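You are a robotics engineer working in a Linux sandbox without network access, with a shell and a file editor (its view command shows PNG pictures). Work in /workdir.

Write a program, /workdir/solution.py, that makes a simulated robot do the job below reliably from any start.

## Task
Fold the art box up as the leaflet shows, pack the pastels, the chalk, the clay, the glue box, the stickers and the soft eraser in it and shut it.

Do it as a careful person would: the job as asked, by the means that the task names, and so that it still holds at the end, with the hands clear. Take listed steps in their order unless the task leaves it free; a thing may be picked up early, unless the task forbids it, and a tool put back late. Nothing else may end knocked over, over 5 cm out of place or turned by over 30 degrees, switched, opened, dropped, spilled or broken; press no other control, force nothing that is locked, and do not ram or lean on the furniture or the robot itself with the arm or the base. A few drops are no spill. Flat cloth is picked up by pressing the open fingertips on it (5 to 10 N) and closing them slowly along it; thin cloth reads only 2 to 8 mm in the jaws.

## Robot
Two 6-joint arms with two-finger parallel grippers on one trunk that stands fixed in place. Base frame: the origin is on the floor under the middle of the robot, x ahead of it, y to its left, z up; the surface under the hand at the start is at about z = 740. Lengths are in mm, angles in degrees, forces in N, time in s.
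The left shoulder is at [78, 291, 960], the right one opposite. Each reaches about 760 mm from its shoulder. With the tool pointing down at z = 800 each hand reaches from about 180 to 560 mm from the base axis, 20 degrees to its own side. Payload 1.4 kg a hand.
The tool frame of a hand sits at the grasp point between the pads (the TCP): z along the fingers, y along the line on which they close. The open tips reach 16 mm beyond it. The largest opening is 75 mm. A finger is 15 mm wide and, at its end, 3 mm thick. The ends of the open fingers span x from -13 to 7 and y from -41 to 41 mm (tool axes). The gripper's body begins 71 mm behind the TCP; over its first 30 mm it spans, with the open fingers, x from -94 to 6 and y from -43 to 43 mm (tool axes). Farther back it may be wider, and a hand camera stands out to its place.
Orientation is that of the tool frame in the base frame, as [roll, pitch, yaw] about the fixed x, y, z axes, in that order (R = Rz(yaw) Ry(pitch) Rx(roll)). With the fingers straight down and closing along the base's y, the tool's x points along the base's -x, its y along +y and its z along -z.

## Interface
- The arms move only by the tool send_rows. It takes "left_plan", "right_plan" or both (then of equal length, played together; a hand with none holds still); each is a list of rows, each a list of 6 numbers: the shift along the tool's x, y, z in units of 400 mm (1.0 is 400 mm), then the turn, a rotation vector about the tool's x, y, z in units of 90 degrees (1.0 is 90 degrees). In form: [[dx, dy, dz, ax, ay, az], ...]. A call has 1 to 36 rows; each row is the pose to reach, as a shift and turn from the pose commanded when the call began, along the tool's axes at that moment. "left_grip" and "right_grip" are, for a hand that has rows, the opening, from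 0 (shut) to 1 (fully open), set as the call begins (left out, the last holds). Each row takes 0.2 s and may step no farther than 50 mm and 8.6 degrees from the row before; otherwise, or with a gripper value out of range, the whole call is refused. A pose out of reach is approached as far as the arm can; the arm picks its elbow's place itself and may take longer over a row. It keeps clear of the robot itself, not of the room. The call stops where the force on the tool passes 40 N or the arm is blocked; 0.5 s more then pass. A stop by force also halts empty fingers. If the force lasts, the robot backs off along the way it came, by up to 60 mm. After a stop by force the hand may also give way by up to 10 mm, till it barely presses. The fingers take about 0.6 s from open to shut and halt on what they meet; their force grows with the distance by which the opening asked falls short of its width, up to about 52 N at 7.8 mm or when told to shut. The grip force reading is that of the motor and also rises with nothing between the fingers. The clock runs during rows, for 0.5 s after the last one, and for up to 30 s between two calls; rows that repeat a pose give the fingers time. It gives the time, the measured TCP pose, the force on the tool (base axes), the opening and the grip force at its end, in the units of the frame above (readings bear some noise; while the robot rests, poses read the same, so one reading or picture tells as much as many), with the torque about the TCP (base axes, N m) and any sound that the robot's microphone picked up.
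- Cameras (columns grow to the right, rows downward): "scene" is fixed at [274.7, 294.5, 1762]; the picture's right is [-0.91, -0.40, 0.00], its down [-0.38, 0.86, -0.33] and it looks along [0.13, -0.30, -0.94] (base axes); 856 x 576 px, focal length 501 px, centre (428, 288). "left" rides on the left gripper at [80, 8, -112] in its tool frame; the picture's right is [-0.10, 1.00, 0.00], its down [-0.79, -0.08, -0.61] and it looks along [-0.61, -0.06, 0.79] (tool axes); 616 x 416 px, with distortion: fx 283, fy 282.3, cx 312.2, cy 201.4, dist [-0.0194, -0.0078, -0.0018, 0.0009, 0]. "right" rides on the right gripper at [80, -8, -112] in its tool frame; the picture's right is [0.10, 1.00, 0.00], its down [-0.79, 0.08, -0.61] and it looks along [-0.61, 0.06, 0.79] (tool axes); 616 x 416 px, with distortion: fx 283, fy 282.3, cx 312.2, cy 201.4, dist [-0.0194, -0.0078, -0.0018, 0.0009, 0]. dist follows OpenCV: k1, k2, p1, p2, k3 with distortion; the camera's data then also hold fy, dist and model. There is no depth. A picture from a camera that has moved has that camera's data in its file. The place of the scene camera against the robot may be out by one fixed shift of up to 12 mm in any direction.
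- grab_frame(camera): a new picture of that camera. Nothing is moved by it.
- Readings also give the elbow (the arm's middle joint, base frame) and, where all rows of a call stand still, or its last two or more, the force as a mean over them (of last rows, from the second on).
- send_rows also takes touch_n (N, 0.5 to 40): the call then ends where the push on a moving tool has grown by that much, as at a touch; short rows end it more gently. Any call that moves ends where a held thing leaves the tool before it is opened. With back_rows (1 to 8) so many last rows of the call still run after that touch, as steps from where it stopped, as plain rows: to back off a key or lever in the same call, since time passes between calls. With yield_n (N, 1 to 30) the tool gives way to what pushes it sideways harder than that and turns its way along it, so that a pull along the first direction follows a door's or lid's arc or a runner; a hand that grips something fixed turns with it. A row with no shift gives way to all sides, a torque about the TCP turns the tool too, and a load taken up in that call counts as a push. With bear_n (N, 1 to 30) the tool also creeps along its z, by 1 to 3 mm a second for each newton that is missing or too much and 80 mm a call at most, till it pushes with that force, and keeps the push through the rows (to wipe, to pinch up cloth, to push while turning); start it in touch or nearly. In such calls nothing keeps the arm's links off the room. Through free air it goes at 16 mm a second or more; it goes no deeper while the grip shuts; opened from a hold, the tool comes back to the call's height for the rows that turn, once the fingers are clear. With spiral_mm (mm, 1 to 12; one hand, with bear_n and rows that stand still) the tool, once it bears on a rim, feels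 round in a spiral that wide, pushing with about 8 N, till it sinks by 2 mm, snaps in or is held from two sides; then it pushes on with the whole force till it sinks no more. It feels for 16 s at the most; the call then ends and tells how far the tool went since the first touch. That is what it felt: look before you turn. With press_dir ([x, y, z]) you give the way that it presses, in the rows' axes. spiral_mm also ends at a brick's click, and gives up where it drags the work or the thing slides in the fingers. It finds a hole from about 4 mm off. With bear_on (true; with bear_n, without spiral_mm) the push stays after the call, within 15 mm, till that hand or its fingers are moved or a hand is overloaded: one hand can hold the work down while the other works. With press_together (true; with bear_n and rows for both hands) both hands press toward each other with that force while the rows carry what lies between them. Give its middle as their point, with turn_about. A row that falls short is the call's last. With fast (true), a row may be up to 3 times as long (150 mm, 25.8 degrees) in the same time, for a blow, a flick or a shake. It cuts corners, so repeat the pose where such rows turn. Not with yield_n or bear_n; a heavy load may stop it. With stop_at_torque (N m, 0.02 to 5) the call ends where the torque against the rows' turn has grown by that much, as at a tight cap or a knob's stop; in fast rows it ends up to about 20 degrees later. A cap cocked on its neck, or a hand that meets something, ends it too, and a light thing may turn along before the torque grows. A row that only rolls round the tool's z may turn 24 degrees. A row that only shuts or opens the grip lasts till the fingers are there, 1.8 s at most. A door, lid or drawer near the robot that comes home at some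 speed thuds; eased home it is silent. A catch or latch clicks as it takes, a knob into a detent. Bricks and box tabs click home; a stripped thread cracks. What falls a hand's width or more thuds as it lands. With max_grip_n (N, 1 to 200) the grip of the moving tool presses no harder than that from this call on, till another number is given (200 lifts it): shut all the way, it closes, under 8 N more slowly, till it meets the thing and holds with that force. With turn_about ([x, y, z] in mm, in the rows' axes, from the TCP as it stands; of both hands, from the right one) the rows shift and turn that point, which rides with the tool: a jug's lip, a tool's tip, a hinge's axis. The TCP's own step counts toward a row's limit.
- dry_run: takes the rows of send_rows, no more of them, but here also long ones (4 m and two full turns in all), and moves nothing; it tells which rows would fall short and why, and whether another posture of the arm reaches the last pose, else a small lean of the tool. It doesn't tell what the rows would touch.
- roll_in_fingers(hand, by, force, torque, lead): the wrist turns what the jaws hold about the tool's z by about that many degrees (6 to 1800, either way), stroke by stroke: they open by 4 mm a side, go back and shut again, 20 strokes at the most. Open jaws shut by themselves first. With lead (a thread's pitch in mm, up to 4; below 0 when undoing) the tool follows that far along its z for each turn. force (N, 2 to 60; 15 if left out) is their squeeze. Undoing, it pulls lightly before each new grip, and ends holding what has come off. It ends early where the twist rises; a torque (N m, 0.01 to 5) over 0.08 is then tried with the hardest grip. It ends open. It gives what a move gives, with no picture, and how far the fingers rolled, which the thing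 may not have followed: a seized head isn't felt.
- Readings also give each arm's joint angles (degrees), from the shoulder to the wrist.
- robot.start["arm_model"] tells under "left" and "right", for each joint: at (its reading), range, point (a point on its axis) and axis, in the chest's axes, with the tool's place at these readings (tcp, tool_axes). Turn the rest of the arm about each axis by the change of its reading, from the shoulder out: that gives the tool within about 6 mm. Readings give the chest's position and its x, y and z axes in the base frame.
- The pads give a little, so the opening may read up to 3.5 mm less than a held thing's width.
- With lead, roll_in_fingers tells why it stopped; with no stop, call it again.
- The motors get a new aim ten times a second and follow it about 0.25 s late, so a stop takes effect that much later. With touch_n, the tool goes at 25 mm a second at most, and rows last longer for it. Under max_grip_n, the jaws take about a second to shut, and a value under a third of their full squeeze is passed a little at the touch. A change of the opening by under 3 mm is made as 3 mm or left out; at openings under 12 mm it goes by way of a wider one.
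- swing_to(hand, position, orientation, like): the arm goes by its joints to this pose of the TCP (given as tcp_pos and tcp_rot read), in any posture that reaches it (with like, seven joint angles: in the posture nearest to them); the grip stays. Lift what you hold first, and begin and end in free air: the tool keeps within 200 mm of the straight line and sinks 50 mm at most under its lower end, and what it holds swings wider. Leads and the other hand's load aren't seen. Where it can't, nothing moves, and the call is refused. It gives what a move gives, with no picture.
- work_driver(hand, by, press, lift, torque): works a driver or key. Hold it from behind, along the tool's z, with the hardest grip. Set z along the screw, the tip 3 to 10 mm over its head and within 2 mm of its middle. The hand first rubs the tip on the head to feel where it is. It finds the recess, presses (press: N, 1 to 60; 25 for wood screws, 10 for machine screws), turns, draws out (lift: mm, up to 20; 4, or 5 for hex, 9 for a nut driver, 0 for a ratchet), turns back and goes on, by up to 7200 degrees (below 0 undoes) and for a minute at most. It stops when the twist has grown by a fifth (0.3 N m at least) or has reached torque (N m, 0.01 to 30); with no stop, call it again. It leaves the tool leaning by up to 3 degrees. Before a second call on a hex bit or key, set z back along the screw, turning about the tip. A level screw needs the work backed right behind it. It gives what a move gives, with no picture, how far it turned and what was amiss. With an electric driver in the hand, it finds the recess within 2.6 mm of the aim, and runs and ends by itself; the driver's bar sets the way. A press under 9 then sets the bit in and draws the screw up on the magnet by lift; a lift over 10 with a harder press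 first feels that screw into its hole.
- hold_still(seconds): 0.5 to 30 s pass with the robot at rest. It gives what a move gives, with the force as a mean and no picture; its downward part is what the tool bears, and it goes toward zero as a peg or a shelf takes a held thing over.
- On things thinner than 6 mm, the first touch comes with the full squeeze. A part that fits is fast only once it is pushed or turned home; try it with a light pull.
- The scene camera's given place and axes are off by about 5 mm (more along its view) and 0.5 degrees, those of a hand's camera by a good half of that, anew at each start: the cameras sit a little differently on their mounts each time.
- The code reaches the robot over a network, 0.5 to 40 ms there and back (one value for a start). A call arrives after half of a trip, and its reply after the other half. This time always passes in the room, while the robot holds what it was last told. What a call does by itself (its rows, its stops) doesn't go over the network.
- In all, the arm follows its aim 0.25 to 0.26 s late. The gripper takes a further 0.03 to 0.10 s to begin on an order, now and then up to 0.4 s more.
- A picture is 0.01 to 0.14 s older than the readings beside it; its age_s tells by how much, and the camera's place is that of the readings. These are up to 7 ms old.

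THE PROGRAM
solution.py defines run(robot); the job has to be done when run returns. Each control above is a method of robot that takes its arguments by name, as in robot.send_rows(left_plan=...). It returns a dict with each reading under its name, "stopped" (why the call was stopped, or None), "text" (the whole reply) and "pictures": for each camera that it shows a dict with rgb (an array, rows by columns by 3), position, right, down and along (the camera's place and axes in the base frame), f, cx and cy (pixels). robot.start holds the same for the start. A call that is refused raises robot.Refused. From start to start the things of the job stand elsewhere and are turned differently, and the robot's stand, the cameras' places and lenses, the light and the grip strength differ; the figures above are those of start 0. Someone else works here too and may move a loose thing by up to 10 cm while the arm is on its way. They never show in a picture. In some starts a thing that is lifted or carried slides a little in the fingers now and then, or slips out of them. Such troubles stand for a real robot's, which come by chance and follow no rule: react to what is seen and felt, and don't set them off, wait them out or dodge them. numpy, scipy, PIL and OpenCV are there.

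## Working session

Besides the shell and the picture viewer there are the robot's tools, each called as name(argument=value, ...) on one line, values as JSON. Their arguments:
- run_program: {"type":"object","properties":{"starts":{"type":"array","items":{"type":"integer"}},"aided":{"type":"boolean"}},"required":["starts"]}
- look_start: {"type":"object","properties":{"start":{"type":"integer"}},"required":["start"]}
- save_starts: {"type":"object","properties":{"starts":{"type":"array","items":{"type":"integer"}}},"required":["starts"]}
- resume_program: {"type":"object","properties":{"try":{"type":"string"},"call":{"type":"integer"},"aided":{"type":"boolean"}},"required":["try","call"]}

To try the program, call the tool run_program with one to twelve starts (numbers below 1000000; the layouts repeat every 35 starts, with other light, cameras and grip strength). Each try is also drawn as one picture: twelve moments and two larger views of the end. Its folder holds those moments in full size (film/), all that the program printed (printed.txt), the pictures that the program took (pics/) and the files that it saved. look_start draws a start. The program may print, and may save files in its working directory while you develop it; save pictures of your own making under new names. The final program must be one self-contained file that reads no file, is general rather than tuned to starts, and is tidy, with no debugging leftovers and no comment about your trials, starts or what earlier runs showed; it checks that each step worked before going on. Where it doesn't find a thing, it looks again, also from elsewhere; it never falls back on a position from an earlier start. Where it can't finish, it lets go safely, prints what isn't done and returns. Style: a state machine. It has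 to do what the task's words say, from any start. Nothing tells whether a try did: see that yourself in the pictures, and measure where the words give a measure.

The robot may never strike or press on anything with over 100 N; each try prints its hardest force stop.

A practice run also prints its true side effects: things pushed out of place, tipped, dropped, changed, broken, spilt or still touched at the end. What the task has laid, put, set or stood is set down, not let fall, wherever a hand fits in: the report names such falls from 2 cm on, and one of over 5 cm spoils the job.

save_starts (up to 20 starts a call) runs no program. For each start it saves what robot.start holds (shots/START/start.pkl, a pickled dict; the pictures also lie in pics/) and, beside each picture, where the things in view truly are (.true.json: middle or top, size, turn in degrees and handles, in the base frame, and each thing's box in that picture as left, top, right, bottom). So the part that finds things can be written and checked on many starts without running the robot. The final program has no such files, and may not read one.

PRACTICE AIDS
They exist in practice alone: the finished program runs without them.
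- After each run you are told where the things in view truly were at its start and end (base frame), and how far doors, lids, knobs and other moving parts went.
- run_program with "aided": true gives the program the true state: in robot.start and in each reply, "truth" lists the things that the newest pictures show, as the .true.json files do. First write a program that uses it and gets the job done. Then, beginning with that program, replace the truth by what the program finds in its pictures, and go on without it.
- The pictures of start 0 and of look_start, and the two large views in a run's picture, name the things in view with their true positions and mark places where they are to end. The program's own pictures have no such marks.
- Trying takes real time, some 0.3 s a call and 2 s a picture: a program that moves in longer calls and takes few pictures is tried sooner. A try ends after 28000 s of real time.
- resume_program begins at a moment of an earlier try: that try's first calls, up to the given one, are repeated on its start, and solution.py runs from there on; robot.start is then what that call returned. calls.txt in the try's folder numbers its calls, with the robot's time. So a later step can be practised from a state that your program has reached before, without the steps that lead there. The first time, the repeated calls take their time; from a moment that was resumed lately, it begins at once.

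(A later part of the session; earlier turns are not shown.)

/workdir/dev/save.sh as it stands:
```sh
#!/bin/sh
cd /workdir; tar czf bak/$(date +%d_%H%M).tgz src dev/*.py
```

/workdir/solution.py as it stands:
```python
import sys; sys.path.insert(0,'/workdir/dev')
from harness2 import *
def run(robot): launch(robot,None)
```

```bash
cd /workdir; cat dev/build.py; cat src/k_job.py
```

```text
"""writes the self-contained program: build.py [path]"""
import glob,re,sys,ast
s=''.join(open(f).read() for f in sorted(glob.glob('/workdir/src/*.py')))
s=''.join(l for l in s.splitlines(True) if not re.match(r'\s*\[?self\.(log|rep|record|found)\(',l))
import wrapl; s,left=wrapl.wrap_lines(s); print(*left,sep='\n')
ast.parse(s); assert 'self.log' not in s and 'self.rep(' not in s
open(sys.argv[1] if len(sys.argv)>1 else '/workdir/solution.py','w').write(s); print(s.count('\n'),'lines')


# ---------------------------------------------------------------- the job

WORK_PLACE, PACKING_PLACE = on_table(408, -50, -20), on_table(380, -20, 10)  # where both arms reach best
NEARLY = np.array([30, 7])  # how near the blank has to be drawn to a place

# what each thing is to lie on, or where it is to lie in the box (x, y, yaw)
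PACKING = {'pastels': (-35, 30, 0), 'chalk': 'pastels', 'clay': (-35, -35, 0), 'glue box': (49, 0, 90),
           'stickers': 'glue box', 'soft eraser': 'clay'}

SIDES = dict(near=(0, 110), far=(0, 110))
FRONT_EARS = dict(far_front_ear=(-60, 120), near_front_ear=(-60, 120))
BACK_EARS = dict(near_back_ear=(-60, 120), far_back_ear=(-60, 120))
FRONT = dict(front=(0, 95), top=(0, 90), inner=(0, 100))
LID = dict(back=(0, 92), lid=(0, 95), flap=(-10, 110), near_wing=(0, 110), far_wing=(0, 110))

# For each state: how often it may be entered, the state to go on with after trouble in it, the creases that
# have to be measured again then, and what is left undone if the job ends in it.
State = namedtuple('State', 'patience fallback creases undone')
UNFOLDED, UNSHUT = 'the box is not folded up, nothing is packed and it is not shut', 'the box is not shut'
STATES = {
    'survey': State(4, 'survey', {}, UNFOLDED),
    'plan_work': State(5, 'plan_work', {}, UNFOLDED),
    'drag_blank': State(14, 'plan_work', {}, UNFOLDED),
    'hook_side': State(5, 'drag_blank', SIDES, UNFOLDED),
    'carry_blank': State(5, 'drag_blank', SIDES, UNFOLDED),
    'raise_sides': State(10, 'raise_sides', SIDES, UNFOLDED),
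    'front_ears': State(16, 'front_ears', FRONT_EARS, UNFOLDED),
    'raise_front': State(6, 'front_ears', {'front': (0, 80), **FRONT_EARS}, UNFOLDED),
    'roll_front': State(4, 'roll_front', FRONT, UNFOLDED),
    'lock_front': State(4, 'roll_front', FRONT, UNFOLDED),
    'back_ears': State(10, 'back_ears', BACK_EARS, UNFOLDED),
    'raise_lid': State(4, 'raise_lid', LID, UNFOLDED),
    'fold_wings': State(20, 'fold_wings', LID, UNFOLDED),
    'fold_flap': State(8, 'fold_flap', LID, UNFOLDED),
    'set_box': State(9, 'set_box', LID, UNSHUT),
    'pack': State(28, 'pack', {}, UNSHUT),
    'lower_lid': State(4, 'fold_wings', LID, UNSHUT),
    'tuck_flap': State(4, 'check_lid', LID, UNSHUT),
    'press_lid': State(4, 'check_lid', LID, UNSHUT),
    'check_lid': State(10, 'check_lid', LID, UNSHUT),
    'recover': State(20, None, {}, None),
}


class Job(Mover):
    """The job as a state machine: each state is a method that gives the name of the next."""
    stops = None  # the places to which the blank is still to be drawn; it is hooked at the last
    place = along = None  # where the tray is made, and where its front wall is hooked
    box_set = False  # whether the box is in its best place for the things as they lie
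    filled = False  # whether all things are packed
    closing = None  # the left hand's path for shutting the lid

    def __init__(self, robot):
        super().__init__(robot)
        self.visits, self.working = Counter(), 'survey'

    def step(self, state):
        """Runs a state and gives the next one, or None at the end."""
        self.visits[state] += 1
        self.working = self.working if state == 'recover' else state
        if self.visits[state] > STATES[state].patience:
            return self.give_up()
        try:
            return getattr(self, state)()
        except Exception as trouble:
            print(f'{state}: {trouble}')
            return 'recover'

    def free_hands(self):
        self.hold, self.pressing = None, False
        loads = [self.let_go(arm) for arm in (self.right, self.left)]
        for arm in (self.right, self.left, self.right):
            with contextlib.suppress(NoWay):
                self.rest(arm)
        return [load.name for load in loads if load]

    def recover(self):
        """Frees the hands after trouble and looks how things stand."""
        state, dropped = STATES[self.working], self.free_hands()
        if self.working == 'survey':
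            self.reset(1)
            return 'survey'
        try:
            self.look(2.5 * ON_TABLE, **state.creases)
        except Lost:
            self.seek_box()
            self.look(2.5 * ON_TABLE, **state.creases)
        if state.creases:
            self.inspect(self.left if self.locked else self.right, **state.creases)
        for name in dropped:
            self.find_again(name, looks=2)
        return state.fallback

    def give_up(self):
            self.free_hands()
        print(f'Not done: {STATES[self.working].undone}.')
        if STATES[self.working].undone == UNSHUT and self.unpacked():
            print(f'Not packed: {", ".join(self.unpacked())}.')

    def in_the_way(self, floors, margin=14):
        """The things that the box would meet in these places."""
        rim = rim_of(placed(self.box))[::3]
        rim = np.vstack([app(floor, rim) for floor in floors])
        return [name for name in THINGS if name in self.blocks and self.blocks[name].room(rim, 0).min() < margin]

    def passing(self, stops):
        """The places through which the blank passes on its way by some stops."""
        return [blend(a, b, part) for a, b in zip([self.box.floor] + stops, stops) for part in np.linspace(0, 1, 7)[1:]]

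    def can_drag(self, stops):
        there = copy.copy(self)
        with contextlib.suppress(NoWay):
            for stop in stops:
                for _ in range(3):
                    if (gap(there.box.floor, stop) > NEARLY).any():
                        there.box = there.box.but(there.plan_drag(stop)[0][-1])
            return (gap(there.box.floor, stops[-1]) <= NEARLY).all()
        return False

    def plan_stops(self, start):
        """The stops on the blank's way to where it is hooked, with a detour if that spares moving a thing."""
        here, rim = self.box.floor, rim_of(placed(self.box))[::3]
        detours = [pose(blend(here, start, 0.5)[:3, 3] + [x, y, 0], blend(here, start, turn)[:3, :3])
                   for x, y in itertools.product(range(-100, 101, 25), range(-120, 121, 40)) for turn in (0.25, 0.5, 0.75, 1)]
        detours = [T for T in detours if self.table.depth(app(T, [0, 50, 0])) > 50 and self.table.room(app(T, rim), 0).min() > 10]

        def cost(stops):
            met = [self.blocks[name] for margin in (5, 22) for name in self.in_the_way(self.passing(stops), margin)]
            bother = sum(60 + min(stretch(arm, block.pose[:3, 3]) for arm in (self.left, self.right)) for block in met)
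            return bother + sum(120 + gap(a, b) @ [1, 3] for a, b in zip([here] + stops, stops))

        routes = sorted([[start]] + [[T, start] for T in detours], key=cost)
        return next((stops for stops in routes[:8] if len(stops) == 1 or self.can_drag(stops)), [start])

    def work_places(self, along):
        """The places (worth, pose, things in the way, along) for making the tray, with its front hooked at along."""
        table, choices = self.table, tray_ways(along)
        places = np.array([on_table(*p) for p in itertools.product(range(370, 476, 15), range(-194, 63, 16), range(-40, 1, 5))])
        slack = self.left.solve(places[:, None] @ np.array(carry_path(np.eye(4), np.eye(4))))[1].min(1)
        for ways in choices:
            places, slack = places[slack > 2], slack[slack > 2]
            slack = np.minimum(slack, np.max([self.right.solve(places[:, None] @ poses_of(way.path))[1].min(1) for way in ways], 0))
        rim = rim_of(placed(self.box))[::3]
        for place, worth in zip(places[slack > 2], np.minimum(slack[slack > 2], 7)):
            dragged = np.vstack([app(blend(self.box.floor, place, part), rim) for part in (0.25, 0.5, 0.75, 1)])
            room = min(table.room(dragged[-len(rim):], -10).min(),
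                       table.depth(app(place, [(-10, -87, 0), (-10, 87, 0), (along - 20, -215, 0)])).min())
            overhang = max(-table.depth(app(place, [(-101, -87, 0), (-101, 87, 0)])).min(), 0)
            if room > 12:
                rooms = {name: block.room(dragged, 0).min() for name, block in self.blocks.items() if name in THINGS}
                crowded = {name for name in rooms if rooms[name] < 22}.union(self.cramping(place, along))
                room = min([room, 36] + [rooms[name] for name in rooms if name not in crowded])
                tight = max(270 - app(place, [-101, -87, 0])[0], 0) + max(45 - table.depth(app(place, [0, 84, 0])), 0) / 2
                worth += room / 6 - overhang / 10 - tight / 2 - along / 30 - gap(place, WORK_PLACE) @ [0.04, 0.2] - 4 * len(crowded)
                yield worth, place, crowded, along

    def cramping(self, place, along):
        """The things that would be in the right hand's way as it makes the tray at a place."""
        low = low_sweep(along)
        return [name for name in THINGS if name in self.blocks and self.blocks[name].room(app(place, low[:, :3]), low[:, 3]).min() < 14]

    def plan_work(self):
        """Chooses where the blank is to be hooked and where the tray is to be made, and clears that place."""
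        for arm in (self.left, self.right):
            self.rest(arm)
            self.grip(arm, OPEN)
        places = sorted((option for along in FRONT_HOOKS for option in self.work_places(along)), key=lambda option: -option[0])
        for _, self.place, crowded, self.along in places[:120]:
            cleared = copy.copy(self)
            cleared.box = self.box.but(self.place)
            cleared.blocks = {name: block for name, block in self.blocks.items() if name not in crowded}
            if all(cleared.best_way(self.right, ways) for ways in tray_ways(self.along)[::-1]):
                starts = [(shift, pose(shift * self.table.pose[:3, 0]) @ self.place) for shift in range(-36, 49, 12)]
                ease, start = max(((cleared.hooking(start, 23) - abs(shift) / 8, start) for shift, start in starts), key=lambda pair: pair[0])
                if ease > -np.inf:
                    self.stops = self.plan_stops(start)
                    names = [name for name in THINGS if name in self.in_the_way(self.passing(self.stops), 22) + self.cramping(self.place, self.along)]
                    self.log('work', self.place[:2, 3], round(yaw_of(self.place)), [(*T[:2, 3].round().astype(int).tolist(), round(yaw_of(T))) for T in self.stops], crowded, names, self.along)
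                    self.clear_away(names)
                    return 'drag_blank'
        raise Trouble('there is no room to fold the box')

    def clear_away(self, names, floors=()):
        """Puts things aside, out of the box's way through these places and to its work place."""
        floors = [self.box.floor, *floors, *self.passing(self.stops), self.place, self.place @ pose([0, -70, 0])]
        boxes = [self.box.but(floor) for floor in floors]
        while names:
            name, *names = sorted(names, key=lambda name: not self.plan_move(name, self.free_spots(name, boxes)))
            self.park(name, boxes)

    def off_edge(self, point, margin):
        """Whether a fingertip that hooks card at a point comes down well on the table or else well beside it."""
        return abs(self.table.depth(point) - 5) > margin

    def hooking(self, floor, margin):
        """How easily the hands can take the blank up at a place and carry it to the work place; -inf if not at all."""
        there = copy.copy(self)
        there.box = self.box.but(floor)
        if (self.off_edge(app(floor, SIDE_EDGE[:3, 3]), margin) and there.room_for(there.box) > -8
                and there.margin(self.left, carry_path(floor, self.place), 20, skip=[*PANELS, 'partner']).min() > 2):
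            return (there.best_way(self.right, far_press_ways()) or [-np.inf])[0]
        return -np.inf

    def creased(self):
        """Whether both sides stand far enough off the table for a finger to raise them."""
        return self.box.angles['far'] > 8 and self.box.angles['near'] > 40

    def drag_blank(self):
        """Draws the flat blank to where it is to be hooked."""
        for arm in (self.left, self.right):
            self.rest(arm)
        self.look(2.5 * ON_TABLE)
        if self.creased():
            return 'raise_sides'
        if (gap(self.box.floor, self.stops[-1]) < NEARLY).all() and self.hooking(self.box.floor, 11) > -np.inf:
            self.stops = self.stops[-1:]
            return 'hook_side'
        if len(self.stops) > 1 and (gap(self.box.floor, self.stops[0]) < NEARLY).all():
            self.stops.pop(0)
        floors, poses = self.plan_drag(self.stops[0])
        self.log('drag', len(floors), len(poses), floors[-1][:2, 3].round(), round(yaw_of(floors[-1])))
        if self.in_the_way(floors[1:], 5):
            self.clear_away(self.in_the_way(floors[1:], 5), floors)
        else:
            self.drag_box(floors, poses, min(7 + self.visits['drag_blank'], 12))
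        return 'drag_blank'

    def hook_side(self):
        """The right hand holds the far side down; the left turns the blank up by the near side, which creases both."""
        left, right = self.left, self.right
        self.hold_down(right, self.choose(right, far_press_ways()).path, 0)
        if self.box.angles['near'] < 50:
            self.hook(left, SIDE_HOOK)
            self.go({left: left.pose @ CENTRING}, {left: 0}, stride=5, wait=4, max_grip_n=200)
        else:
            self.slip_over(left, self.box['near'] @ SIDE_GRIP)
            self.grip(left, 0, max_grip_n=200)
            self.follow(left, [Box(about_far(turn), {'near': angle})['near'] @ SIDE_GRIP for turn, angle in ((10, 48), (23, 26))], stride=10)
        self.rep('side', left)
        if left.opening < 1:
            raise Trouble('the near side is not in the jaws')
        grip = inv(self.box.floor) @ left.pose
        self.follow(left, [turned_up(grip, turn) for turn in (7, 14, 21, 27)], wait=1)
        self.follow(left, [turned_up(grip, turn) for turn in (21, 14, 9)])
        self.lift_off(right, 30)
        flat = self.box.but(far=22, near=25)
        self.box = flat.but(flat.floor @ about_far(30))
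        self.rest(right)
        self.box = flat
        return 'carry_blank'

    def carry_blank(self):
        """Sets the blank down in its place and folds the near side over."""
        left, ends = self.left, (self.box.floor, self.place @ pose([-9, 0, 0]))
        path = carry_path(*ends)
        self.go({left: path[0]})
        self.go({left: path[1:5] + [up(path[5], 20)]}, turn=5)
        self.go({left: path[5]}, stride=4, wait=1)
        self.rep('landed', left)
        path = carry_path(*ends, np.clip(left.pose[2, 3] - path[5][2, 3] - 4, 0, 15))
        self.go({left: path[6:9]}, wait=1)
        self.go({left: path[9:-1]}, wait=1)
        self.grip(left, 30, 4)
        self.box = self.box.but(self.place, near=60, far=18)
        self.go({left: path[-1]})
        self.approach(left, FLOOR_PRESS, OPEN)
        self.inspect(self.right, 2.5 * ON_TABLE, near=(30, 90), far=(0, 40))
        return 'raise_sides' if self.creased() else 'drag_blank'

    def hold_tray(self):
        """Holds the floor down, after putting aside any thing that has been moved into the way."""
        names = list(self.strays.intersection(self.cramping(self.place, self.along) + self.in_the_way([self.place], 10)))
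        self.strays = frozenset()
        if names:
            self.free_hands()
            self.clear_away(names)
        self.hold_floor(self.place)

    def raise_sides(self):
        self.hold_tray()
        side = next((side for side in ('far', 'near') if self.box.angles[side] < 80), None)
        if side is None:
            return 'front_ears'
        way, back = side_push_paths(self.box, side)
        self.approach(self.right, way, 40)
        self.follow(self.right, way[1], wait=1)
        self.follow(self.right, way[2:], stride=8, wait=2)
        self.follow(self.right, back, stride=8)
        self.box = self.box.but(**{side: 89, side + '_front_ear': -38, side + '_back_ear': -38})
        self.inspect(self.right, **{side: (20, 110), side + '_front_ear': (-60, 10)})
        return 'raise_sides'

    def front_ears(self):
        self.hold_tray()
        ear = next((ear for ear in ('far_front_ear', 'near_front_ear') if self.box.angles[ear] < 72), None)
        if ear is None:
            return 'raise_front'
        self.fold(self.right, ear, ear_ways(self.box, ear), dwell=30)
        self.inspect(self.right, **{ear: (-40, 120)})
        return 'front_ears'

    def raise_front(self):
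        self.hold_tray()
        paths = [front_hook_path(along) for along in sorted((-30, *FRONT_HOOKS), key=lambda along: abs(along - self.along))
                 if self.off_edge(app(self.box.floor, [along - 5, -203, 0]), 12)]
        paths = [path for path in paths if self.margin(self.right, self.box.floor @ poses_of(path), HOOK_OPENING).min() > 0]
        path = paths[(self.visits['raise_front'] - 1) % len(paths)] if paths else front_hook_path(self.along)
        self.hook(self.right, path)
        self.follow(self.right, [pose(shift) @ path[-1].pose for shift in ([0, -25, 0], [0, -50, 40])], stride=10)
        self.box = self.box.but(front=44)
        self.inspect(self.right, front=(0, 80))
        return 'roll_front' if self.box.angles['front'] > 25 else 'raise_front'

    def roll_front(self):
        self.hold_tray()
        right, paths = self.right, roll_paths(self.box)
        self.approach(right, paths[0][0], 60)
        self.follow(right, paths[0][0][1])
        self.follow(right, paths[0][0][2:], stride=10)
        for path, opening in paths[1:]:
            self.follow(right, path, opening, stride=8)
        return 'lock_front'

    def lock_front(self):
        """Squeezes the inner wall upright, so that its tabs find their slots, and presses them home."""
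        right, self.heard = self.right, ''
        self.follow(right, [clamp_step(29, -13, 3, -78), clamp_step(29, -5, 3, -81)], 0, turn=2, wait=2, max_grip_n=200)
        if not 6 < right.opening < 14:
            raise Trouble('the inner wall has not rolled over')
        self.follow(right, clamp_step(29), 0, turn=3, wait=4, max_grip_n=6)
        self.follow(right, clamp_step(36, 0, 14), stride=6, wait=1)
        self.rep('slid', right)
        y = app(inv(self.box.floor) @ right.pose, TIP)[1] + 1
        self.follow(right, clamp_step(36, 0, 8), 16, wait=4, max_grip_n=200)
        self.follow(right, [clamp_step(30, y=y - 1), clamp_step(-12, y=y)], wait=1)
        self.follow(right, clamp_step(-10, y=y), 0, wait=3)
        self.follow(right, [clamp_step(-2, 0, force, y) for force in (4, 25)], stride=8, wait=2)
        self.rep('pressed', right)
        if self.heard.count('click') < 2:
            self.follow(right, clamp_step(-2, 0, 32, y), stride=4, wait=2)
            self.rep('harder', right)
        self.follow(right, [clamp_step(-2, y=y), clamp_step(-50, y=y)])
        self.box = self.box.but(front=90, top=85, inner=95, near=90, far=90, near_front_ear=90, far_front_ear=90)
        if 'click' not in self.heard:
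            raise Trouble('the tabs have not clicked home')
        self.locked = True
        return 'back_ears'

    def back_ears(self):
        self.hold_front()
        ear = next((ear for ear in ('near_back_ear', 'far_back_ear') if self.box.angles[ear] < 75), None)
        if ear is None:
            return 'raise_lid'
        self.sweep(self.left, self.choose(self.left, sweep_ways(self.box, ear)))
        self.box = self.box.but(**{ear: 92})
        self.inspect(self.left, **{ear: (-40, 120)})
        return 'back_ears'

    def raise_lid(self):
        self.hold_front()
        box = placed(self.box).but(back=0)
        courses = [(-abs(flap) / 10, course(box.but(tilted(box.floor, 14), back=-3), dict(back=92, flap=flap), dict(back=30, flap=0), box.floor))
                   for flap in (0, -10, 10)]
        self.fold(self.left, 'flap', [fold_way('flap', grip, *c) for grip in FLAP_GRIPS for c in courses])
        self.inspect(self.left, back=(0, 60))
        return 'fold_wings' if self.box.angles['back'] > 15 else 'raise_lid'

    def fold_wings(self):
        self.hold_front()
        wing = next((wing for wing in ('near_wing', 'far_wing') if self.box.angles[wing] < 81), None)
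        if wing is None:
            return 'fold_flap'
        box, way = placed(self.box), 1 if wing == 'far_wing' else -1
        grips = [pinch(36, 48 * way, slant * way, camera) for slant in (45, 60, 80) for camera in (1, -1)]
        courses = [(end / 10 - 6 * (end < 157) - abs(last - 40) / 10,
                    course(box, {'back': last, 'flap': -12 * (end > 150), wing: end}, {'back': 30, 'flap': 0, wing: let_go_at(end)}))
                   for last in (25, 47, 70) for end in ((157, 110, 90) if box.angles[wing] < 40 else (157, 152))]
        self.fold(self.left, wing, [fold_way(wing, grip, *c) for grip in grips for c in courses], dwell=30)
        self.inspect(self.left, back=(5, 60), **{wing: (0, 110)})
        return 'fold_wings'

    def fold_flap(self):
        self.hold_front()
        courses = [((end - 150) / 3 + last / 10, course(placed(self.box), dict(back=last, flap=end), dict(back=30, flap=let_go_at(end))))
                   for end in (150, 140, 130, 120) for last in (10, 20, 35)]
        self.fold(self.left, 'flap', [fold_way('flap', grip, *c) for grip in FLAP_GRIPS for c in courses])
        self.inspect(self.left, back=(5, 60), flap=(0, 110))
        return 'set_box' if self.box.angles['flap'] > 55 else 'fold_flap'

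    def set_box(self):
        """Slides the box, with what is in it, to where both hands reach into it and it can be shut."""
        if self.filled:
            return 'lower_lid'
        self.rest(self.left)
        self.hold_front()
        back = inv(self.box.floor)
        contents = {name: self.blocks.pop(name) for name in THINGS if name in self.blocks and self.box.holds(self.blocks[name])}
        try:
            self.choose(self.left, closing_ways(self.box), PACKING_PLACE)
        finally:
            self.blocks.update({name: Block(self.box.floor @ back @ block.pose, block.size) for name, block in contents.items()})
        self.box_set = True
        return 'pack'

    def slots(self, name, spare=False):
        """The places (worth, pose) in the box for a thing: its own, or else (and with spare) any that is free."""
        block, slot, floor = self.blocks[name], PACKING[name], self.box.floor @ pose([0, 0, CARD / 2])
        others = {key: other for key, other in self.blocks.items() if key != name and key in THINGS}
        tops = {key: other.pose @ pose([0, 0, other.size[2] / 2]) for key, other in others.items()
                if self.packed(key) and lies_flat(other, self.things(but=key))}
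        own = [tops[slot]] if slot in tops else [] if slot in THINGS else [floor @ pose([*slot[:2], 0], Rz(slot[2]))]
        grid = itertools.product(range(-70, 71, 10), range(-50, 61, 10), (0, 90))
        anywhere = [*tops.values(), *(floor @ pose([x, y, 0], Rz(yaw)) for x, y, yaw in grid)]
        for bases, clearance in (([] if spare else own, 3), (anywhere, 12), (anywhere, 3)):
            laid = [Block(base @ pose([0, 0, block.size[2] / 2]), block.size) for base in bases]
            free = [spot.pose for spot in laid if self.inside(spot) and all(
                other.room(spot.outline(), 0).min() > (3 if other.top() < spot.bottom() + 2 else clearance) for other in others.values())]
            if free:
                break
        return [(-sum(gap(T, base)[0] for base in own) / 10, T @ pose(R=Rz(yaw)))
                for T in free[::len(free) // 30 + 1] for yaw in range(0, 360, 90 if name == 'stickers' else 180)]

    def inside(self, block):
        """Whether a thing lies in the box, under its rim and clear of where the wings and the flap go."""
        corners = app(inv(self.box.floor), block.corners())
        return ((corners > [-94, -74, -5]) & (corners < [94, 87, 49])).all()

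    def packed(self, name):
        """Whether a thing is in the box; one that lies aslant has to be well down in it."""
        block = self.blocks.get(name)
        return block is not None and self.inside(block) and (lies_flat(block, self.things(but=name)) or block.top() < TABLE + 36)

    def unpacked(self):
        return [] if self.filled else [name for name in PACKING if not self.packed(name)]

    def pack(self):
        """Packs one thing: if there is one, one that can be picked up as it lies."""
        self.release_front()
        self.look()
        for name in THINGS.keys() - self.blocks.keys():
            with contextlib.suppress(Trouble):
                self.find_again(name)
        names = [name for name in self.unpacked() if name in self.blocks]
        if not self.unpacked():
            self.filled, self.blocks = True, {'table': self.table}
            return 'lower_lid'
        if not names:
            return self.give_up()
        ready = [name for name in names if PACKING[name] not in names]
        options = [(name, self.slots(name)) for name in ready]
        if not any(self.plan_move(*option) for option in options):
            if not self.box_set and self.visits['set_box'] < 5 and any(map(self.can_lift, ready)):
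                return 'set_box'
            options += [(name, self.slots(name, spare=True)) for name in ready]
        self.box_set = False
        for name, slots in sorted(options, key=lambda option: not self.plan_move(*option)):
            if self.move_thing(name, slots):
                return 'pack'
        self.park(names[self.visits['pack'] % len(names)], [self.box, self.box.but(PACKING_PLACE)])
        return 'pack'

    def lower_lid(self):
        """Pushes the lid over till its wings are in the box and its flap lies on the right hand's inner finger."""
        left, right, raised = self.left, self.right, 2 + len(LID_RAISING)
        self.rest(left)
        self.hold_front()
        self.closing = path = self.choose(left, closing_ways(self.box)).path
        self.approach(left, path, 0)
        self.follow(left, path[1], wait=1)
        self.follow(left, path[2:raised], stride=12, wait=20)
        self.grip(right, HORN_OPENING)
        self.hold, horn = None, horn_step(HORN_LEANS[0], 8, 1.5, 5)
        self.follow(right, [clamp_step(12), horn_step(HORN_LEANS[0], 6), horn], stride=8, wait=1)
        self.follow_both(path[raised:raised + len(LID_LOWERING)], horn, stride=8, wait=1)
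        self.box = self.box.but(back=90, lid=62)
        self.look(back=(60, 92), lid=(20, 95))
        if self.box.angles['lid'] < 54:
            raise Trouble('the lid does not come down')
        return 'tuck_flap'

    def tuck_flap(self):
        """Stands the shoehorn up, so that the flap slides down it into the box as the lid is pushed on."""
        self.follow(self.right, [horn_step(lean) for lean in HORN_LEANS], turn=4, wait=1)
        self.follow(self.left, self.closing[-1 - len(LID_TUCKING):-1], stride=5, wait=2)
        self.box = self.box.but(lid=82, flap=100)
        self.look(lid=(45, 95))
        self.rep('tucked', self.left)
        if self.box.angles['lid'] < 74:
            raise Trouble('the flap does not go in')
        return 'press_lid'

    def press_lid(self):
        """Draws the shoehorn out and presses the lid home."""
        left, (far, steep) = self.left, HORN_LEANS
        T, out = inv(self.box.floor) @ left.pose, horn_step(far).pose
        home = up(T, 55 - app(T, TIP)[2])
        self.follow_both(Step(up(T, -8), (0, 0, -7)), [horn_step((far + steep) / 2), out, out @ pose([0, 0, -35])],
                         {self.right: HORN_OPENING + 5}, stride=8, turn=6)
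        self.rep('out', left)
        self.follow(left, Step(home, (0, 0, -9)), stride=6, wait=25)
        self.rep('pressed', left)
        self.box = self.box.but(lid=90, flap=90)
        self.follow(left, [home, up(home, 15)], stride=3)
        self.lift_off(left)
        return 'check_lid'

    def check_lid(self):
        """Looks whether the lid stays shut with the hands clear, and presses it again if it stands ajar."""
        self.inspect((self.left, self.right)[self.visits['check_lid'] % 2], back=(0, 92), lid=(0, 100))
        for arm in (self.right, self.left):
            self.rest(arm)
        ajar = 180 - self.box.angles['back'] - self.box.angles['lid']
        if ajar < 4:
            print('The box is folded up, packed and shut.')
            return None
        if ajar > 17:
            self.inspect(self.left, **LID)
            return 'fold_wings'
        spot = app(self.box.but(back=88, lid=94)['lid'], [130, 0, -CARD / 2])
        options = [(arm, pokes(arm, [spot], *stance)[0]) for stance in STANCES for arm in (self.left, self.right)]
        arm, T = max(options, key=lambda option: min(self.margin(option[0], [option[1], up(option[1], 60)], 0).min(), 10))
        self.travel(arm, up(T, 60), 0)
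        self.go({arm: [up(T, 30), T, Step(T, 12 * DOWN)]}, stride=5, wait=25)
        self.go({arm: [T, up(T, 15), up(T, 60)]}, stride=3)
        return 'check_lid'


def run(robot):
    job, state = Job(robot), 'survey'
    while state:
        state = job.step(state)
```

```bash
cd /workdir; sh dev/save.sh; cd dev; python3 build.py; cd ..; python3 -m py_compile solution.py; python3 -m pyflakes solution.py 2>&1 | head; grep -nE "open\(|pickle|truth|self\.(log|rep|record|found)|start [0-9]|trial|TODO|debug" solution.py | head; awk 'length>120' solution.py | wc -l; sed -n 1,330p solution.py
```

```text
2950 lines
python3.13: No module named pyflakes
1043:        self.reported = self.reflect(pose(reply[self.name + '_tcp_pos'], turn))
1047:            self.command = self.goal = self.reported
1056:        return self.kin.forward(self.q) @ inv(self.plain.forward(self.q)) @ self.reported
1090:        self.robot, self.reply = robot, robot.start
1096:        self.note(self.reply)
1099:        self.reply = {name: value for name, value in reply.items() if name != 'pictures'}
2388:            if arm.opening > 20 and 'left the tool' not in str(self.reply['stopped']):
0
"""Folds the art box from its flat blank, packs six things in it and shuts it.

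Lengths are in mm, angles in degrees and forces in N. A pose is a 4 x 4 matrix.
"""
import contextlib
import copy
import functools
import itertools
import math
import re
from collections import Counter, namedtuple

import cv2
import numpy as np
from scipy import ndimage, optimize
from scipy.spatial.transform import Rotation

# ---------------------------------------------------------------- geometry

DOWN = np.array([0.0, 0.0, -1.0])


def sin(angle):
    return np.sin(np.radians(angle))


def cos(angle):
    return np.cos(np.radians(angle))


def unit(v):
    v = np.asarray(v, float)
    return v / np.linalg.norm(v, axis=-1, keepdims=True)


def rotv(v):
    """The rotation matrix of a rotation vector in radians."""
    return cv2.Rodrigues(np.asarray(v, float))[0]


def logr(R):
    return Rotation.from_matrix(R).as_rotvec()


def Rx(angle):
    return rotv([math.radians(angle), 0, 0])


def Ry(angle):
    return rotv([0, math.radians(angle), 0])


def Rz(angle):
    return rotv([0, 0, math.radians(angle)])


def pose(p=(0, 0, 0), R=np.eye(3)):
    T = np.eye(4)
    T[:3, :3], T[:3, 3] = R, p
    return T


def inv(T):
    return pose(-T[:3, :3].T @ T[:3, 3], T[:3, :3].T)


def app(T, points):
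    return np.asarray(points, float) @ T[:3, :3].T + T[:3, 3]


def up(T, height):
    return pose([0, 0, height]) @ T


def about(point, R):
    """The motion that turns by R about a point."""
    return pose(point, R) @ pose(-np.asarray(point, float))


def aim(z, x):
    """The orientation with this z axis and its x axis as near as can be to x."""
    z = unit(z)
    x = unit(np.asarray(x, float) - z * np.dot(x, z))
    return np.c_[x, np.cross(z, x), z]


def blend(A, B, part):
    return pose(A[:3, 3] + part * (B[:3, 3] - A[:3, 3]), A[:3, :3] @ rotv(part * logr(A[:3, :3].T @ B[:3, :3])))


def gap(A, B):
    """The distance and the angle between two poses."""
    trace = np.trace(A[:3, :3].T @ B[:3, :3])
    return np.array([np.linalg.norm(A[:3, 3] - B[:3, 3]), math.degrees(math.acos(np.clip((trace - 1) / 2, -1, 1)))])


def bearing(v):
    return math.degrees(math.atan2(v[1], v[0]))


def yaw_of(T):
    return bearing(T[:, 0])


def wrap(angle, period=360):
    return (angle + period / 2) % period - period / 2


def outside(outline, points):
    """How far each point lies outside a convex outline; below 0 inside it."""
    sides = np.roll(outline, -1, 0) - outline
    rel = points[..., None, :2] - outline
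    turns = sides[:, 0] * rel[..., 1] - sides[:, 1] * rel[..., 0]
    inside = (turns >= 0).all(-1) | (turns <= 0).all(-1)
    along = np.clip((rel * sides).sum(-1) / (sides * sides).sum(1), 0, 1)
    nearest = np.linalg.norm(rel - along[..., None] * sides, axis=-1).min(-1)
    return np.where(inside, -nearest, nearest)


def rectangle(length, width):
    return np.array([(-1, -1), (1, -1), (1, 1), (-1, 1)]) * [length / 2, width / 2]


class Block(namedtuple('Block', 'pose size')):
    """A solid with square corners."""

    def room(self, centres, radii):
        beyond = np.abs(app(inv(self.pose), centres)) - np.asarray(self.size) / 2
        return np.linalg.norm(np.maximum(beyond, 0), axis=-1) + np.minimum(beyond.max(-1), 0) - radii

    def aligned(self, other):
        """The same solid, with its frame turned to lie as nearly as it can like that of another."""
        turn = yaw_of(other.pose) - yaw_of(self.pose)
        return Block(self.pose @ pose(R=Rz(turn - wrap(turn, 90 if self.size[0] == self.size[1] else 180))), self.size)

    def top(self):
        return self.pose[2, 3] + self.size[2] / 2

    def bottom(self):
        return self.pose[2, 3] - self.size[2] / 2

    def outline(self):
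        """Points all over its middle plane."""
        return app(self.pose, np.array(list(itertools.product(np.linspace(-0.5, 0.5, 7),
                                                              np.linspace(-0.5, 0.5, 4), [0]))) * self.size)

    def corners(self):
        return app(self.pose, np.array(list(itertools.product((-0.5, 0.5), repeat=3))) * self.size)


# ---------------------------------------------------------------- the arms

JOINTS = [0, 1, 3, 4, 5, 6]  # where the six joints stand among the seven readings
LIMITS = np.array([[-148, 173], [-88, 118], [2, 175], [-88, 88], [2, 178], [-118, 118.0]])
STIFFNESS = np.array([80, 80, 80, 10, 10, 10.0])  # N m per radian
FLEX = np.array([0.06, 0.06, 0.06, 0.6, 0.6, 0.6])  # degrees per N m that the readings do not show
HOME, LEAN = np.array([10, 25, 90, 65, 90, 10.0]), -0.7
SHOULDER, UPPER_ARM, FOREARM, WRIST_LINK, FOREARM_BEND = 20.0, 264.0, 252.2, 74.1, 13.76
WRIST = np.array([-44.1, 0, -166.2])  # the wrist's centre in the tool frame
TIP = np.array([0, 0, 14.0])  # the fingertips in the tool frame
TRUNK = Block(pose([22.5, 0, 857.5]), (265, 910, 65))  # the slab that carries both arms
FINGER_BALLS, CAMERA_BALL = 28, 40
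OPEN = 75  # the jaws' widest opening


def tip_at(point, R, offset=TIP):
    """The tool pose that puts a point of the tool at a point in the room."""
    return pose(np.asarray(point, float) - R @ np.asarray(offset, float), R)


def slack_of(q):
    """The joints' least distance from a limit."""
    return np.minimum(q - LIMITS[:, 0], LIMITS[:, 1] - q).min(-1)


def clear_of_trunk(centres, radii):
    """The room between the trunk and the balls that fill an arm; the robot wants more of it for the camera."""
    return TRUNK.room(centres, radii + 16 * (np.arange(len(radii)) == CAMERA_BALL))


def sag(q):
    """By how much the arm's weight bends each joint beyond its reading."""
    _, q2, q3, q4, q5, _ = np.moveaxis(q, -1, 0)
    wrist = sin(q2 + q3 + q4) * (1.02 + 0.45 * sin(q5))
    elbow = wrist + 4.94 * sin(q2 + q3 - FOREARM_BEND)
    torques = 0 * q2, elbow + 8.41 * sin(q2), elbow, wrist, -0.45 * cos(q2 + q3 + q4) * cos(q5), 0 * q2
    return np.stack(torques, -1) * FLEX


class Kinematics:
    """One arm in closed form. Every method also takes stacks of postures or poses.

    Without errors it is the arm as its readings have it. The errors are six offsets of the joints, how far the tool
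    then lies from its reading in the posture HOME, and how the whole arm leans about x and y.
    """

    def __init__(self, side, errors=None):
        self.side, self.sign, self.errors = side, 1 if side == 'right' else -1, errors
        self.base, self.stand = np.array([60, -300.0 * self.sign, 960]), np.eye(4)
        if errors is not None:
            read, bent = Kinematics(side).forward(HOME)[:3, 3], self.forward(HOME)[:3, 3]
            self.stand = pose(read + errors[6:9], Rx(errors[9]) @ Ry(errors[10] + LEAN)) @ pose(-bent)

    def bend(self, q):
        """What the joints' true angles have over their readings."""
        return 0 if self.errors is None else self.errors[:6] + sag(q) - sag(HOME)

    def chain(self, q):
        """The tool's pose, a point on each joint's axis and the axes."""
        q1, q2, q3, q4, q5, q6 = np.moveaxis((q + self.bend(q))[..., None], -2, 0)
        upward = np.zeros_like(q1) + [0, 0, 1.0]
        out = cos(q1) * [1, 0, 0] + self.sign * sin(q1) * [0, 1, 0]
        across = np.cross(upward, out)

        def way(pitch):
            return out * sin(pitch) + upward * cos(pitch)

        shoulder = self.base + SHOULDER * out
        elbow = shoulder + UPPER_ARM * way(q2)
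        forearm = elbow + FOREARM * way(q2 + q3 - FOREARM_BEND)
        link, swivel = way(q2 + q3 + q4), way(q2 + q3 + q4 + 90)
        wrist = forearm + WRIST_LINK * link
        z = link * sin(q5) + self.sign * across * cos(q5)
        x = swivel * cos(q6) + self.sign * np.cross(z, swivel) * sin(q6)
        T = np.zeros(z.shape[:-1] + (4, 4))
        T[..., :3, :3] = np.stack([x, np.cross(z, x), z], -1)
        T[..., :3, 3] = wrist - T[..., :3, :3] @ WRIST
        T[..., 3, 3] = 1
        points = np.stack([self.base + 0 * out, shoulder, elbow, forearm, wrist, wrist], -2)
        axes = np.stack([self.sign * upward, across, across, across, self.sign * swivel, self.sign * z], -2)
        return self.stand @ T, app(self.stand, points), axes @ self.stand[:3, :3].T

    def forward(self, q):
        return self.chain(q)[0]

    def inverse(self, T):
        """The joint angles for a tool pose and their least distance from a limit; below 0 it is out of reach."""
        T = inv(self.stand) @ T
        wx, wy, wz = np.moveaxis(T[..., :3, :3] @ WRIST + T[..., :3, 3] - self.base, -1, 0)
        q1 = np.arctan2(wy, wx)
        c, s = np.cos(q1), np.sin(q1)
        (x0, x1, x2), (z0, z1, z2) = [(c * T[..., 0, k] + s * T[..., 1, k], c * T[..., 1, k] - s * T[..., 0, k],
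                                       T[..., 2, k]) for k in (0, 2)]
        pitch = np.arctan2(z0, z2) % (2 * np.pi)
        cp, sp = np.cos(pitch), np.sin(pitch)
        reach, height = np.hypot(wx, wy) - SHOULDER - WRIST_LINK * sp, wz - WRIST_LINK * cp
        span = np.hypot(reach, height)
        bend = np.arccos(np.clip((span ** 2 - UPPER_ARM ** 2 - FOREARM ** 2) / (2 * UPPER_ARM * FOREARM), -1, 1))
        q2 = np.arctan2(reach, height) - np.arctan2(FOREARM * np.sin(bend), UPPER_ARM + FOREARM * np.cos(bend))
        q3 = bend + math.radians(FOREARM_BEND)
        q5 = np.arccos(np.clip(self.sign * z1, -1, 1))
        q6 = np.arctan2(self.sign * (x1 * (z2 * cp + z0 * sp) - z1 * (x0 * sp + x2 * cp)), x0 * cp - x2 * sp)
        q = np.degrees(np.stack([self.sign * q1, q2, q3, pitch - q2 - q3, q5, q6], -1))
        q = q - self.bend(q)
        return q, np.minimum(slack_of(q), (UPPER_ARM + FOREARM - 4 - span) / 2)

    def hand(self, opening):
        """Balls (x, y, z, radius) that fill the hand, in the tool frame; the fingers come first."""
        layers = ((10, (-5, 3), 3), (0, (-13, 1), 4.5), (-15, (-24, -12, 0), 6.5),
                  (-32, (-36, -19, -3), 10), (-50, (-50, -29, -8), 14), (-61, (-80,), 11))
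        balls = [(x, side * (opening / 2 + r), z, r) for side in (-1, 1) for z, xs, r in layers for x in xs]
        balls += [(x, y, -84, 20) for x in (-76, -44, -12) for y in (-26, 0, 26)]
        balls += [(-44, 0, z, 36) for z in (-125, -160, -185)]
        balls += [(x, -self.sign * y, z, r) for x, y, z, r in ((80, 8, -112, 19), (45, 5, -118, 9), (15, 2, -124, 9))]
        return np.array(balls, float)

    def balls(self, q, opening):
        """The centres of the balls that fill the hand and the arm, and their radii; the last one is the shoulder."""
        T, points, axes = self.chain(q)
        hand = self.hand(0)
        spread = np.multiply.outer(opening,
                                   (np.arange(len(hand)) < FINGER_BALLS)[:, None] * np.sign(hand[:, :3]) * [0, 0.5, 0])
        _, _, elbow, forearm, wrist, _ = np.moveaxis(points, -2, 0)
        shoulder, back = points[..., 1, :], -self.sign * axes[..., 4, :]
        over = unit(np.cross(forearm - elbow, axes[..., 2, :]))
        links = [(forearm + (elbow - forearm) * part + over * rise, r) for part, rise, r in
                 ((0, 0, 42), (0.2, 12, 36), (0.4, 24, 36), (0.6, 36, 38), (0.8, 48, 42), (1, 20, 55))]
        links += [(wrist + back * 55, 38), (forearm + back * 45, 34)]
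        links += [(elbow + (shoulder - elbow) * part, 46) for part in (0.3, 0.55, 0.8)] + [(points[..., 0, :], 62)]
        centres = (hand[:, :3] + spread) @ np.swapaxes(T[..., :3, :3], -1, -2) + T[..., None, :3, 3]
        centres = np.concatenate([centres, np.stack([p for p, _ in links], -2)], -2)
        return centres, np.r_[hand[:, 3], [r for _, r in links]]


# ---------------------------------------------------------------- the box

TABLE, CARD = 740.0, 2.8
Panel = namedtuple('Panel', 'parent hinge heading outline')


def strip(length, width, end_width=None):
    end_width = end_width or width
    return np.array([(0, -width / 2), (length, -end_width / 2), (length, end_width / 2), (0, width / 2)])


def flipped(outline):
    return outline[::-1] * [1, -1]


EAR = np.array([(0, -23.2), (59.9, -23.2), (59.9, 14.5), (39.9, 24.5), (0, 24.5)])
WING = np.array([(0, -75.5), (12.9, -71.8), (27.9, -56.4), (44.6, -26.8), (44.6, 57.8), (0, 75.3)])

# The box's frame lies in the middle of its floor, x across the box and y toward the lid. A panel's frame lies in
# the middle of its crease, u away from the crease, v along it and n toward the inside. Hinge and heading place the
# crease on the parent. The near side is the one toward the robot.
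PANELS = {
    'floor': Panel(None, (0, 0), 0, rectangle(203, 173.2)),
    'far': Panel('floor', (101.5, 0), 0, strip(52.8, 166.4)),
    'near': Panel('floor', (-101.5, 0), 180, strip(52.8, 166.4)),
    'far_front_ear': Panel('far', (26.4, -83.2), -90, EAR),
    'far_back_ear': Panel('far', (26.4, 83.2), 90, flipped(EAR)),
    'near_front_ear': Panel('near', (26.4, 83.2), 90, flipped(EAR)),
    'near_back_ear': Panel('near', (26.4, -83.2), -90, EAR),
    'front': Panel('floor', (0, -86.6), -90, strip(53.1, 203)),
    'top': Panel('front', (53.1, 0), 0, strip(6.8, 198)),
    'inner': Panel('top', (6.8, 0), 0, strip(50.1, 197.2, 191.4)),
    'back': Panel('floor', (0, 86.6), 90, strip(53.1, 203)),
    'lid': Panel('back', (53.1, 0), 0, strip(163.1, 194.2)),
    'flap': Panel('lid', (163.1, 0), 0, strip(45, 184.4, 160.6)),
    'far_wing': Panel('lid', (81.5, -97.1), -90, WING),
    'near_wing': Panel('lid', (81.5, 97.1), 90, flipped(WING)),
}


class Box:
    """Where the box's floor is and how far each crease is folded."""

    def __init__(self, floor, angles=()):
        self.floor = floor
        self.angles = {**dict.fromkeys(list(PANELS)[1:], 0.0), **dict(angles)}
```

run_program(starts=[3000,3001,3002,3003,3004,3005,3006,3007,3008,3009,3010,3011])

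```text
start 3000: the program ran to its end; ended at 936 s after 494 calls; force stops 0; side effects: none; picture: runs/088_start3000/film.png
truly, at the start (base frame, mm): art box middle [461.0, -111.0, 741.0], turned 0.0 degrees; pastels middle [312.0, 308.0, 748.0], turned 93.0 degrees; art box inside top [461.0, -110.0, 743.0], turned 0.0 degrees; chalk middle [594.0, 296.0, 750.0], turned -97.0 degrees; clay middle [423.0, 337.0, 749.0], turned -167.0 degrees; glue box middle [413.0, -396.0, 750.0], turned 1.0 degrees; stickers middle [310.0, -307.0, 750.0], turned -9.0 degrees; soft eraser middle [554.0, -418.0, 748.0], turned -25.0 degrees; art box left lid wing middle [345.0, 114.0, 741.0], turned to 0.0 degrees (shut 90.0, open 0.0); art box left back ear middle [334.0, 2.0, 741.0], turned to 0.0 degrees (shut 90.0, open 0.0); art box lid middle [463.0, 110.0, 741.0], turned to 0.0 degrees (shut 90.0, open 0.0); art box back wall middle [462.0, 2.0, 741.0], turned to -0.0 degrees (shut 90.0, open 0.0); art box left side middle [333.0, -110.0, 741.0], turned to 0.0 degrees (shut 90.0, open 0.0); art box left front ear middle [332.0, -223.0, 741.0], turned to -0.0 degrees (shut 90.0, open 0.0); art box lid flap middle [464.0, 213.0, 741.0], turned to 0.0 degrees (shut 90.0, open 0.0); art box front wall middle [460.0, -225.0, 741.0], turned to -0.0 degrees (shut 90.0, open 0.0)
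truly, at the end (base frame, mm): art box middle [398.0, -84.0, 741.0], turned 9.0 degrees; art box wall top middle [412.0, -166.0, 795.0], turned to 78.1 degrees (shut 90.0, open 0.0); art box front wall middle [412.0, -169.0, 768.0], turned to 89.6 degrees (shut 90.0, open 0.0); art box inner wall middle [411.0, -162.0, 770.0], turned to 100.9 degrees (shut 90.0, open 0.0); art box lid flap middle [411.0, -158.0, 769.0], turned to 86.4 degrees (shut 90.0, open 0.0); art box left side middle [298.0, -100.0, 768.0], turned to 89.7 degrees (shut 90.0, open 0.0); art box left lid wing middle [301.0, -96.0, 772.0], turned to 88.8 degrees (shut 90.0, open 0.0); art box lid middle [397.0, -77.0, 793.0], turned to 93.5 degrees (shut 90.0, open 0.0); art box right lid wing middle [494.0, -64.0, 772.0], turned to 88.0 degrees (shut 90.0, open 0.0); art box right side middle [498.0, -67.0, 768.0], turned to 89.7 degrees (shut 90.0, open 0.0); art box back wall middle [384.0, 3.0, 768.0], turned to 87.7 degrees (shut 90.0, open 0.0)
truly, parts that move: art box left lid wing turns from 90 (shut) to 0 (open) degrees: 0 at the start, 0 to 151 on the way, 88.8 at the end; art box left back ear turns from 90 (shut) to 0 (open) degrees: 0 at the start, -77.7 to 172 on the way, 89.5 at the end; art box lid turns from 90 (shut) to 0 (open) degrees: 0 at the start, -0.8 to 94.6 on the way, 93.5 at the end; art box back wall turns from 90 (shut) to 0 (open) degrees: -0 at the start, -2 to 90.5 on the way, 87.7 at the end; art box left side turns from 90 (shut) to 0 (open) degrees: 0 at the start, 0 to 161 on the way, 89.7 at the end; art box left front ear turns from 90 (shut) to 0 (open) degrees: -0 at the start, -77.8 to 145.2 on the way, 89.6 at the end; art box lid flap turns from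 90 (shut) to 0 (open) degrees: 0 at the start, -1 to 149.6 on the way, 86.4 at the end; art box front wall turns from 90 (shut) to 0 (open) degrees: -0 at the start, -0 to 90.5 on the way, 89.6 at the end
The box is folded up, packed and shut.

start 3001: the program ran to its end; ended at 905 s after 482 calls; force stops 0; side effects: none; picture: runs/088_start3001/film.png
truly, at the start (base frame, mm): art box middle [413.0, -97.0, 741.0], turned 5.0 degrees; pastels middle [298.0, 365.0, 748.0], turned 45.0 degrees; art box inside top [413.0, -96.0, 743.0], turned 5.0 degrees; chalk middle [516.0, 477.0, 750.0], turned 159.0 degrees; clay middle [406.0, 323.0, 749.0], turned -13.0 degrees; glue box middle [300.0, -426.0, 750.0], turned -148.0 degrees; stickers middle [551.0, -339.0, 750.0], turned -114.0 degrees; soft eraser middle [462.0, -436.0, 748.0], turned 178.0 degrees; art box left lid wing middle [277.0, 116.0, 741.0], turned to 0.0 degrees (shut 90.0, open 0.0); art box lid middle [394.0, 123.0, 741.0], turned to 0.0 degrees (shut 90.0, open 0.0); art box left back ear middle [276.0, 4.0, 741.0], turned to 0.0 degrees (shut 90.0, open 0.0); art box lid flap middle [385.0, 226.0, 741.0], turned to 0.0 degrees (shut 90.0, open 0.0); art box back wall middle [404.0, 15.0, 741.0], turned to -0.0 degrees (shut 90.0, open 0.0); art box left front ear middle [295.0, -220.0, 741.0], turned to -0.0 degrees (shut 90.0, open 0.0); art box left side middle [286.0, -108.0, 741.0], turned to 0.0 degrees (shut 90.0, open 0.0); art box right lid wing middle [511.0, 137.0, 741.0], turned to 0.0 degrees (shut 90.0, open 0.0)
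truly, at the end (base frame, mm): art box inside top [376.0, -40.0, 743.0], turned 10.0 degrees; art box wall top middle [390.0, -124.0, 795.0], turned to 86.9 degrees (shut 90.0, open 0.0); art box front wall middle [391.0, -128.0, 768.0], turned to 89.5 degrees (shut 90.0, open 0.0); art box inner wall middle [390.0, -121.0, 769.0], turned to 92.3 degrees (shut 90.0, open 0.0); art box lid flap middle [389.0, -116.0, 766.0], turned to 85.3 degrees (shut 90.0, open 0.0); art box left side middle [276.0, -59.0, 768.0], turned to 89.7 degrees (shut 90.0, open 0.0); art box left lid wing middle [279.0, -54.0, 770.0], turned to 88.1 degrees (shut 90.0, open 0.0); art box lid middle [375.0, -35.0, 791.0], turned to 94.5 degrees (shut 90.0, open 0.0); art box back wall middle [362.0, 44.0, 768.0], turned to 87.8 degrees (shut 90.0, open 0.0); art box right lid wing middle [472.0, -21.0, 770.0], turned to 88.1 degrees (shut 90.0, open 0.0); art box right side middle [477.0, -25.0, 768.0], turned to 89.7 degrees (shut 90.0, open 0.0)
truly, parts that move: art box left lid wing turns from 90 (shut) to 0 (open) degrees: 0 at the start, -0.1 to 149.7 on the way, 88.1 at the end; art box lid turns from 90 (shut) to 0 (open) degrees: 0 at the start, -0.8 to 94.6 on the way, 94.5 at the end; art box left back ear turns from 90 (shut) to 0 (open) degrees: 0 at the start, -77.6 to 172 on the way, 89.5 at the end; art box lid flap turns from 90 (shut) to 0 (open) degrees: 0 at the start, -6.9 to 148.9 on the way, 85.3 at the end; art box back wall turns from 90 (shut) to 0 (open) degrees: -0 at the start, -2 to 90.5 on the way, 87.8 at the end; art box left front ear turns from 90 (shut) to 0 (open) degrees: -0 at the start, -77.7 to 144.9 on the way, 89.6 at the end; art box left side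 turns from 90 (shut) to 0 (open) degrees: 0 at the start, 0 to 161 on the way, 89.7 at the end; art box right lid wing turns from 90 (shut) to 0 (open) degrees: 0 at the start, -0.6 to 149.9 on the way, 88.1 at the end
The box is folded up, packed and shut.

start 3002: the program ran to its end; ended at 938 s after 516 calls; force stops 0; side effects: none; picture: runs/088_start3002/film.png
truly, at the start (base frame, mm): art box middle [442.0, -141.0, 741.0], turned -20.0 degrees; pastels middle [545.0, 348.0, 748.0], turned -53.0 degrees; art box inside top [442.0, -140.0, 743.0], turned -20.0 degrees; chalk middle [389.0, 285.0, 750.0], turned -9.0 degrees; clay middle [651.0, 312.0, 749.0], turned -124.0 degrees; glue box middle [338.0, -437.0, 750.0], turned -50.0 degrees; stickers middle [428.0, -464.0, 750.0], turned 69.0 degrees; soft eraser middle [694.0, -342.0, 748.0], turned -116.0 degrees; art box left front ear middle [283.0, -204.0, 741.0], turned to -0.0 degrees (shut 90.0, open 0.0); art box front wall middle [403.0, -248.0, 741.0], turned to -0.0 degrees (shut 90.0, open 0.0); art box wall top middle [393.0, -276.0, 741.0], turned to -0.0 degrees (shut 90.0, open 0.0); art box left side middle [321.0, -98.0, 741.0], turned to 0.0 degrees (shut 90.0, open 0.0); art box inner wall middle [383.0, -304.0, 741.0], turned to -0.0 degrees (shut 90.0, open 0.0); art box right front ear middle [524.0, -291.0, 741.0], turned to -0.0 degrees (shut 90.0, open 0.0); art box left back ear middle [360.0, 8.0, 741.0], turned to 0.0 degrees (shut 90.0, open 0.0); art box back wall middle [480.0, -35.0, 741.0], turned to -0.0 degrees (shut 90.0, open 0.0)
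truly, at the end (base frame, mm): art box inside top [373.0, -37.0, 743.0], turned 10.0 degrees; art box wall top middle [387.0, -121.0, 795.0], turned to 77.5 degrees (shut 90.0, open 0.0); art box front wall middle [388.0, -125.0, 768.0], turned to 89.6 degrees (shut 90.0, open 0.0); art box inner wall middle [387.0, -118.0, 770.0], turned to 101.5 degrees (shut 90.0, open 0.0); art box lid flap middle [386.0, -113.0, 766.0], turned to 85.3 degrees (shut 90.0, open 0.0); art box back wall middle [359.0, 47.0, 768.0], turned to 87.8 degrees (shut 90.0, open 0.0); art box left side middle [273.0, -56.0, 768.0], turned to 89.9 degrees (shut 90.0, open 0.0); art box left lid wing middle [276.0, -51.0, 771.0], turned to 88.1 degrees (shut 90.0, open 0.0); art box lid middle [372.0, -32.0, 791.0], turned to 94.5 degrees (shut 90.0, open 0.0); art box right lid wing middle [468.0, -19.0, 771.0], turned to 91.5 degrees (shut 90.0, open 0.0); art box right side middle [473.0, -22.0, 768.0], turned to 89.7 degrees (shut 90.0, open 0.0)
truly, parts that move: art box left front ear turns from 90 (shut) to 0 (open) degrees: -0 at the start, -77.1 to 145 on the way, 89.6 at the end; art box front wall turns from 90 (shut) to 0 (open) degrees: -0 at the start, -0 to 90.5 on the way, 89.6 at the end; art box wall top turns from 90 (shut) to 0 (open) degrees: -0 at the start, -0 to 92.3 on the way, 77.5 at the end; art box left side turns from 90 (shut) to 0 (open) degrees: 0 at the start, 0 to 160.8 on the way, 89.9 at the end; art box inner wall turns from 90 (shut) to 0 (open) degrees: -0 at the start, -0 to 120.2 on the way, 101.5 at the end; art box right front ear turns from 90 (shut) to 0 (open) degrees: -0 at the start, -73.6 to 145.5 on the way, 89.6 at the end; art box left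 back ear turns from 90 (shut) to 0 (open) degrees: 0 at the start, -77 to 172 on the way, 89.5 at the end; art box back wall turns from 90 (shut) to 0 (open) degrees: -0 at the start, -0.6 to 90.5 on the way, 87.8 at the end
The box is folded up, packed and shut.

start 3003: the program ran to its end; ended at 997 s after 537 calls; force stops 0; side effects: none; picture: runs/088_start3003/film.png
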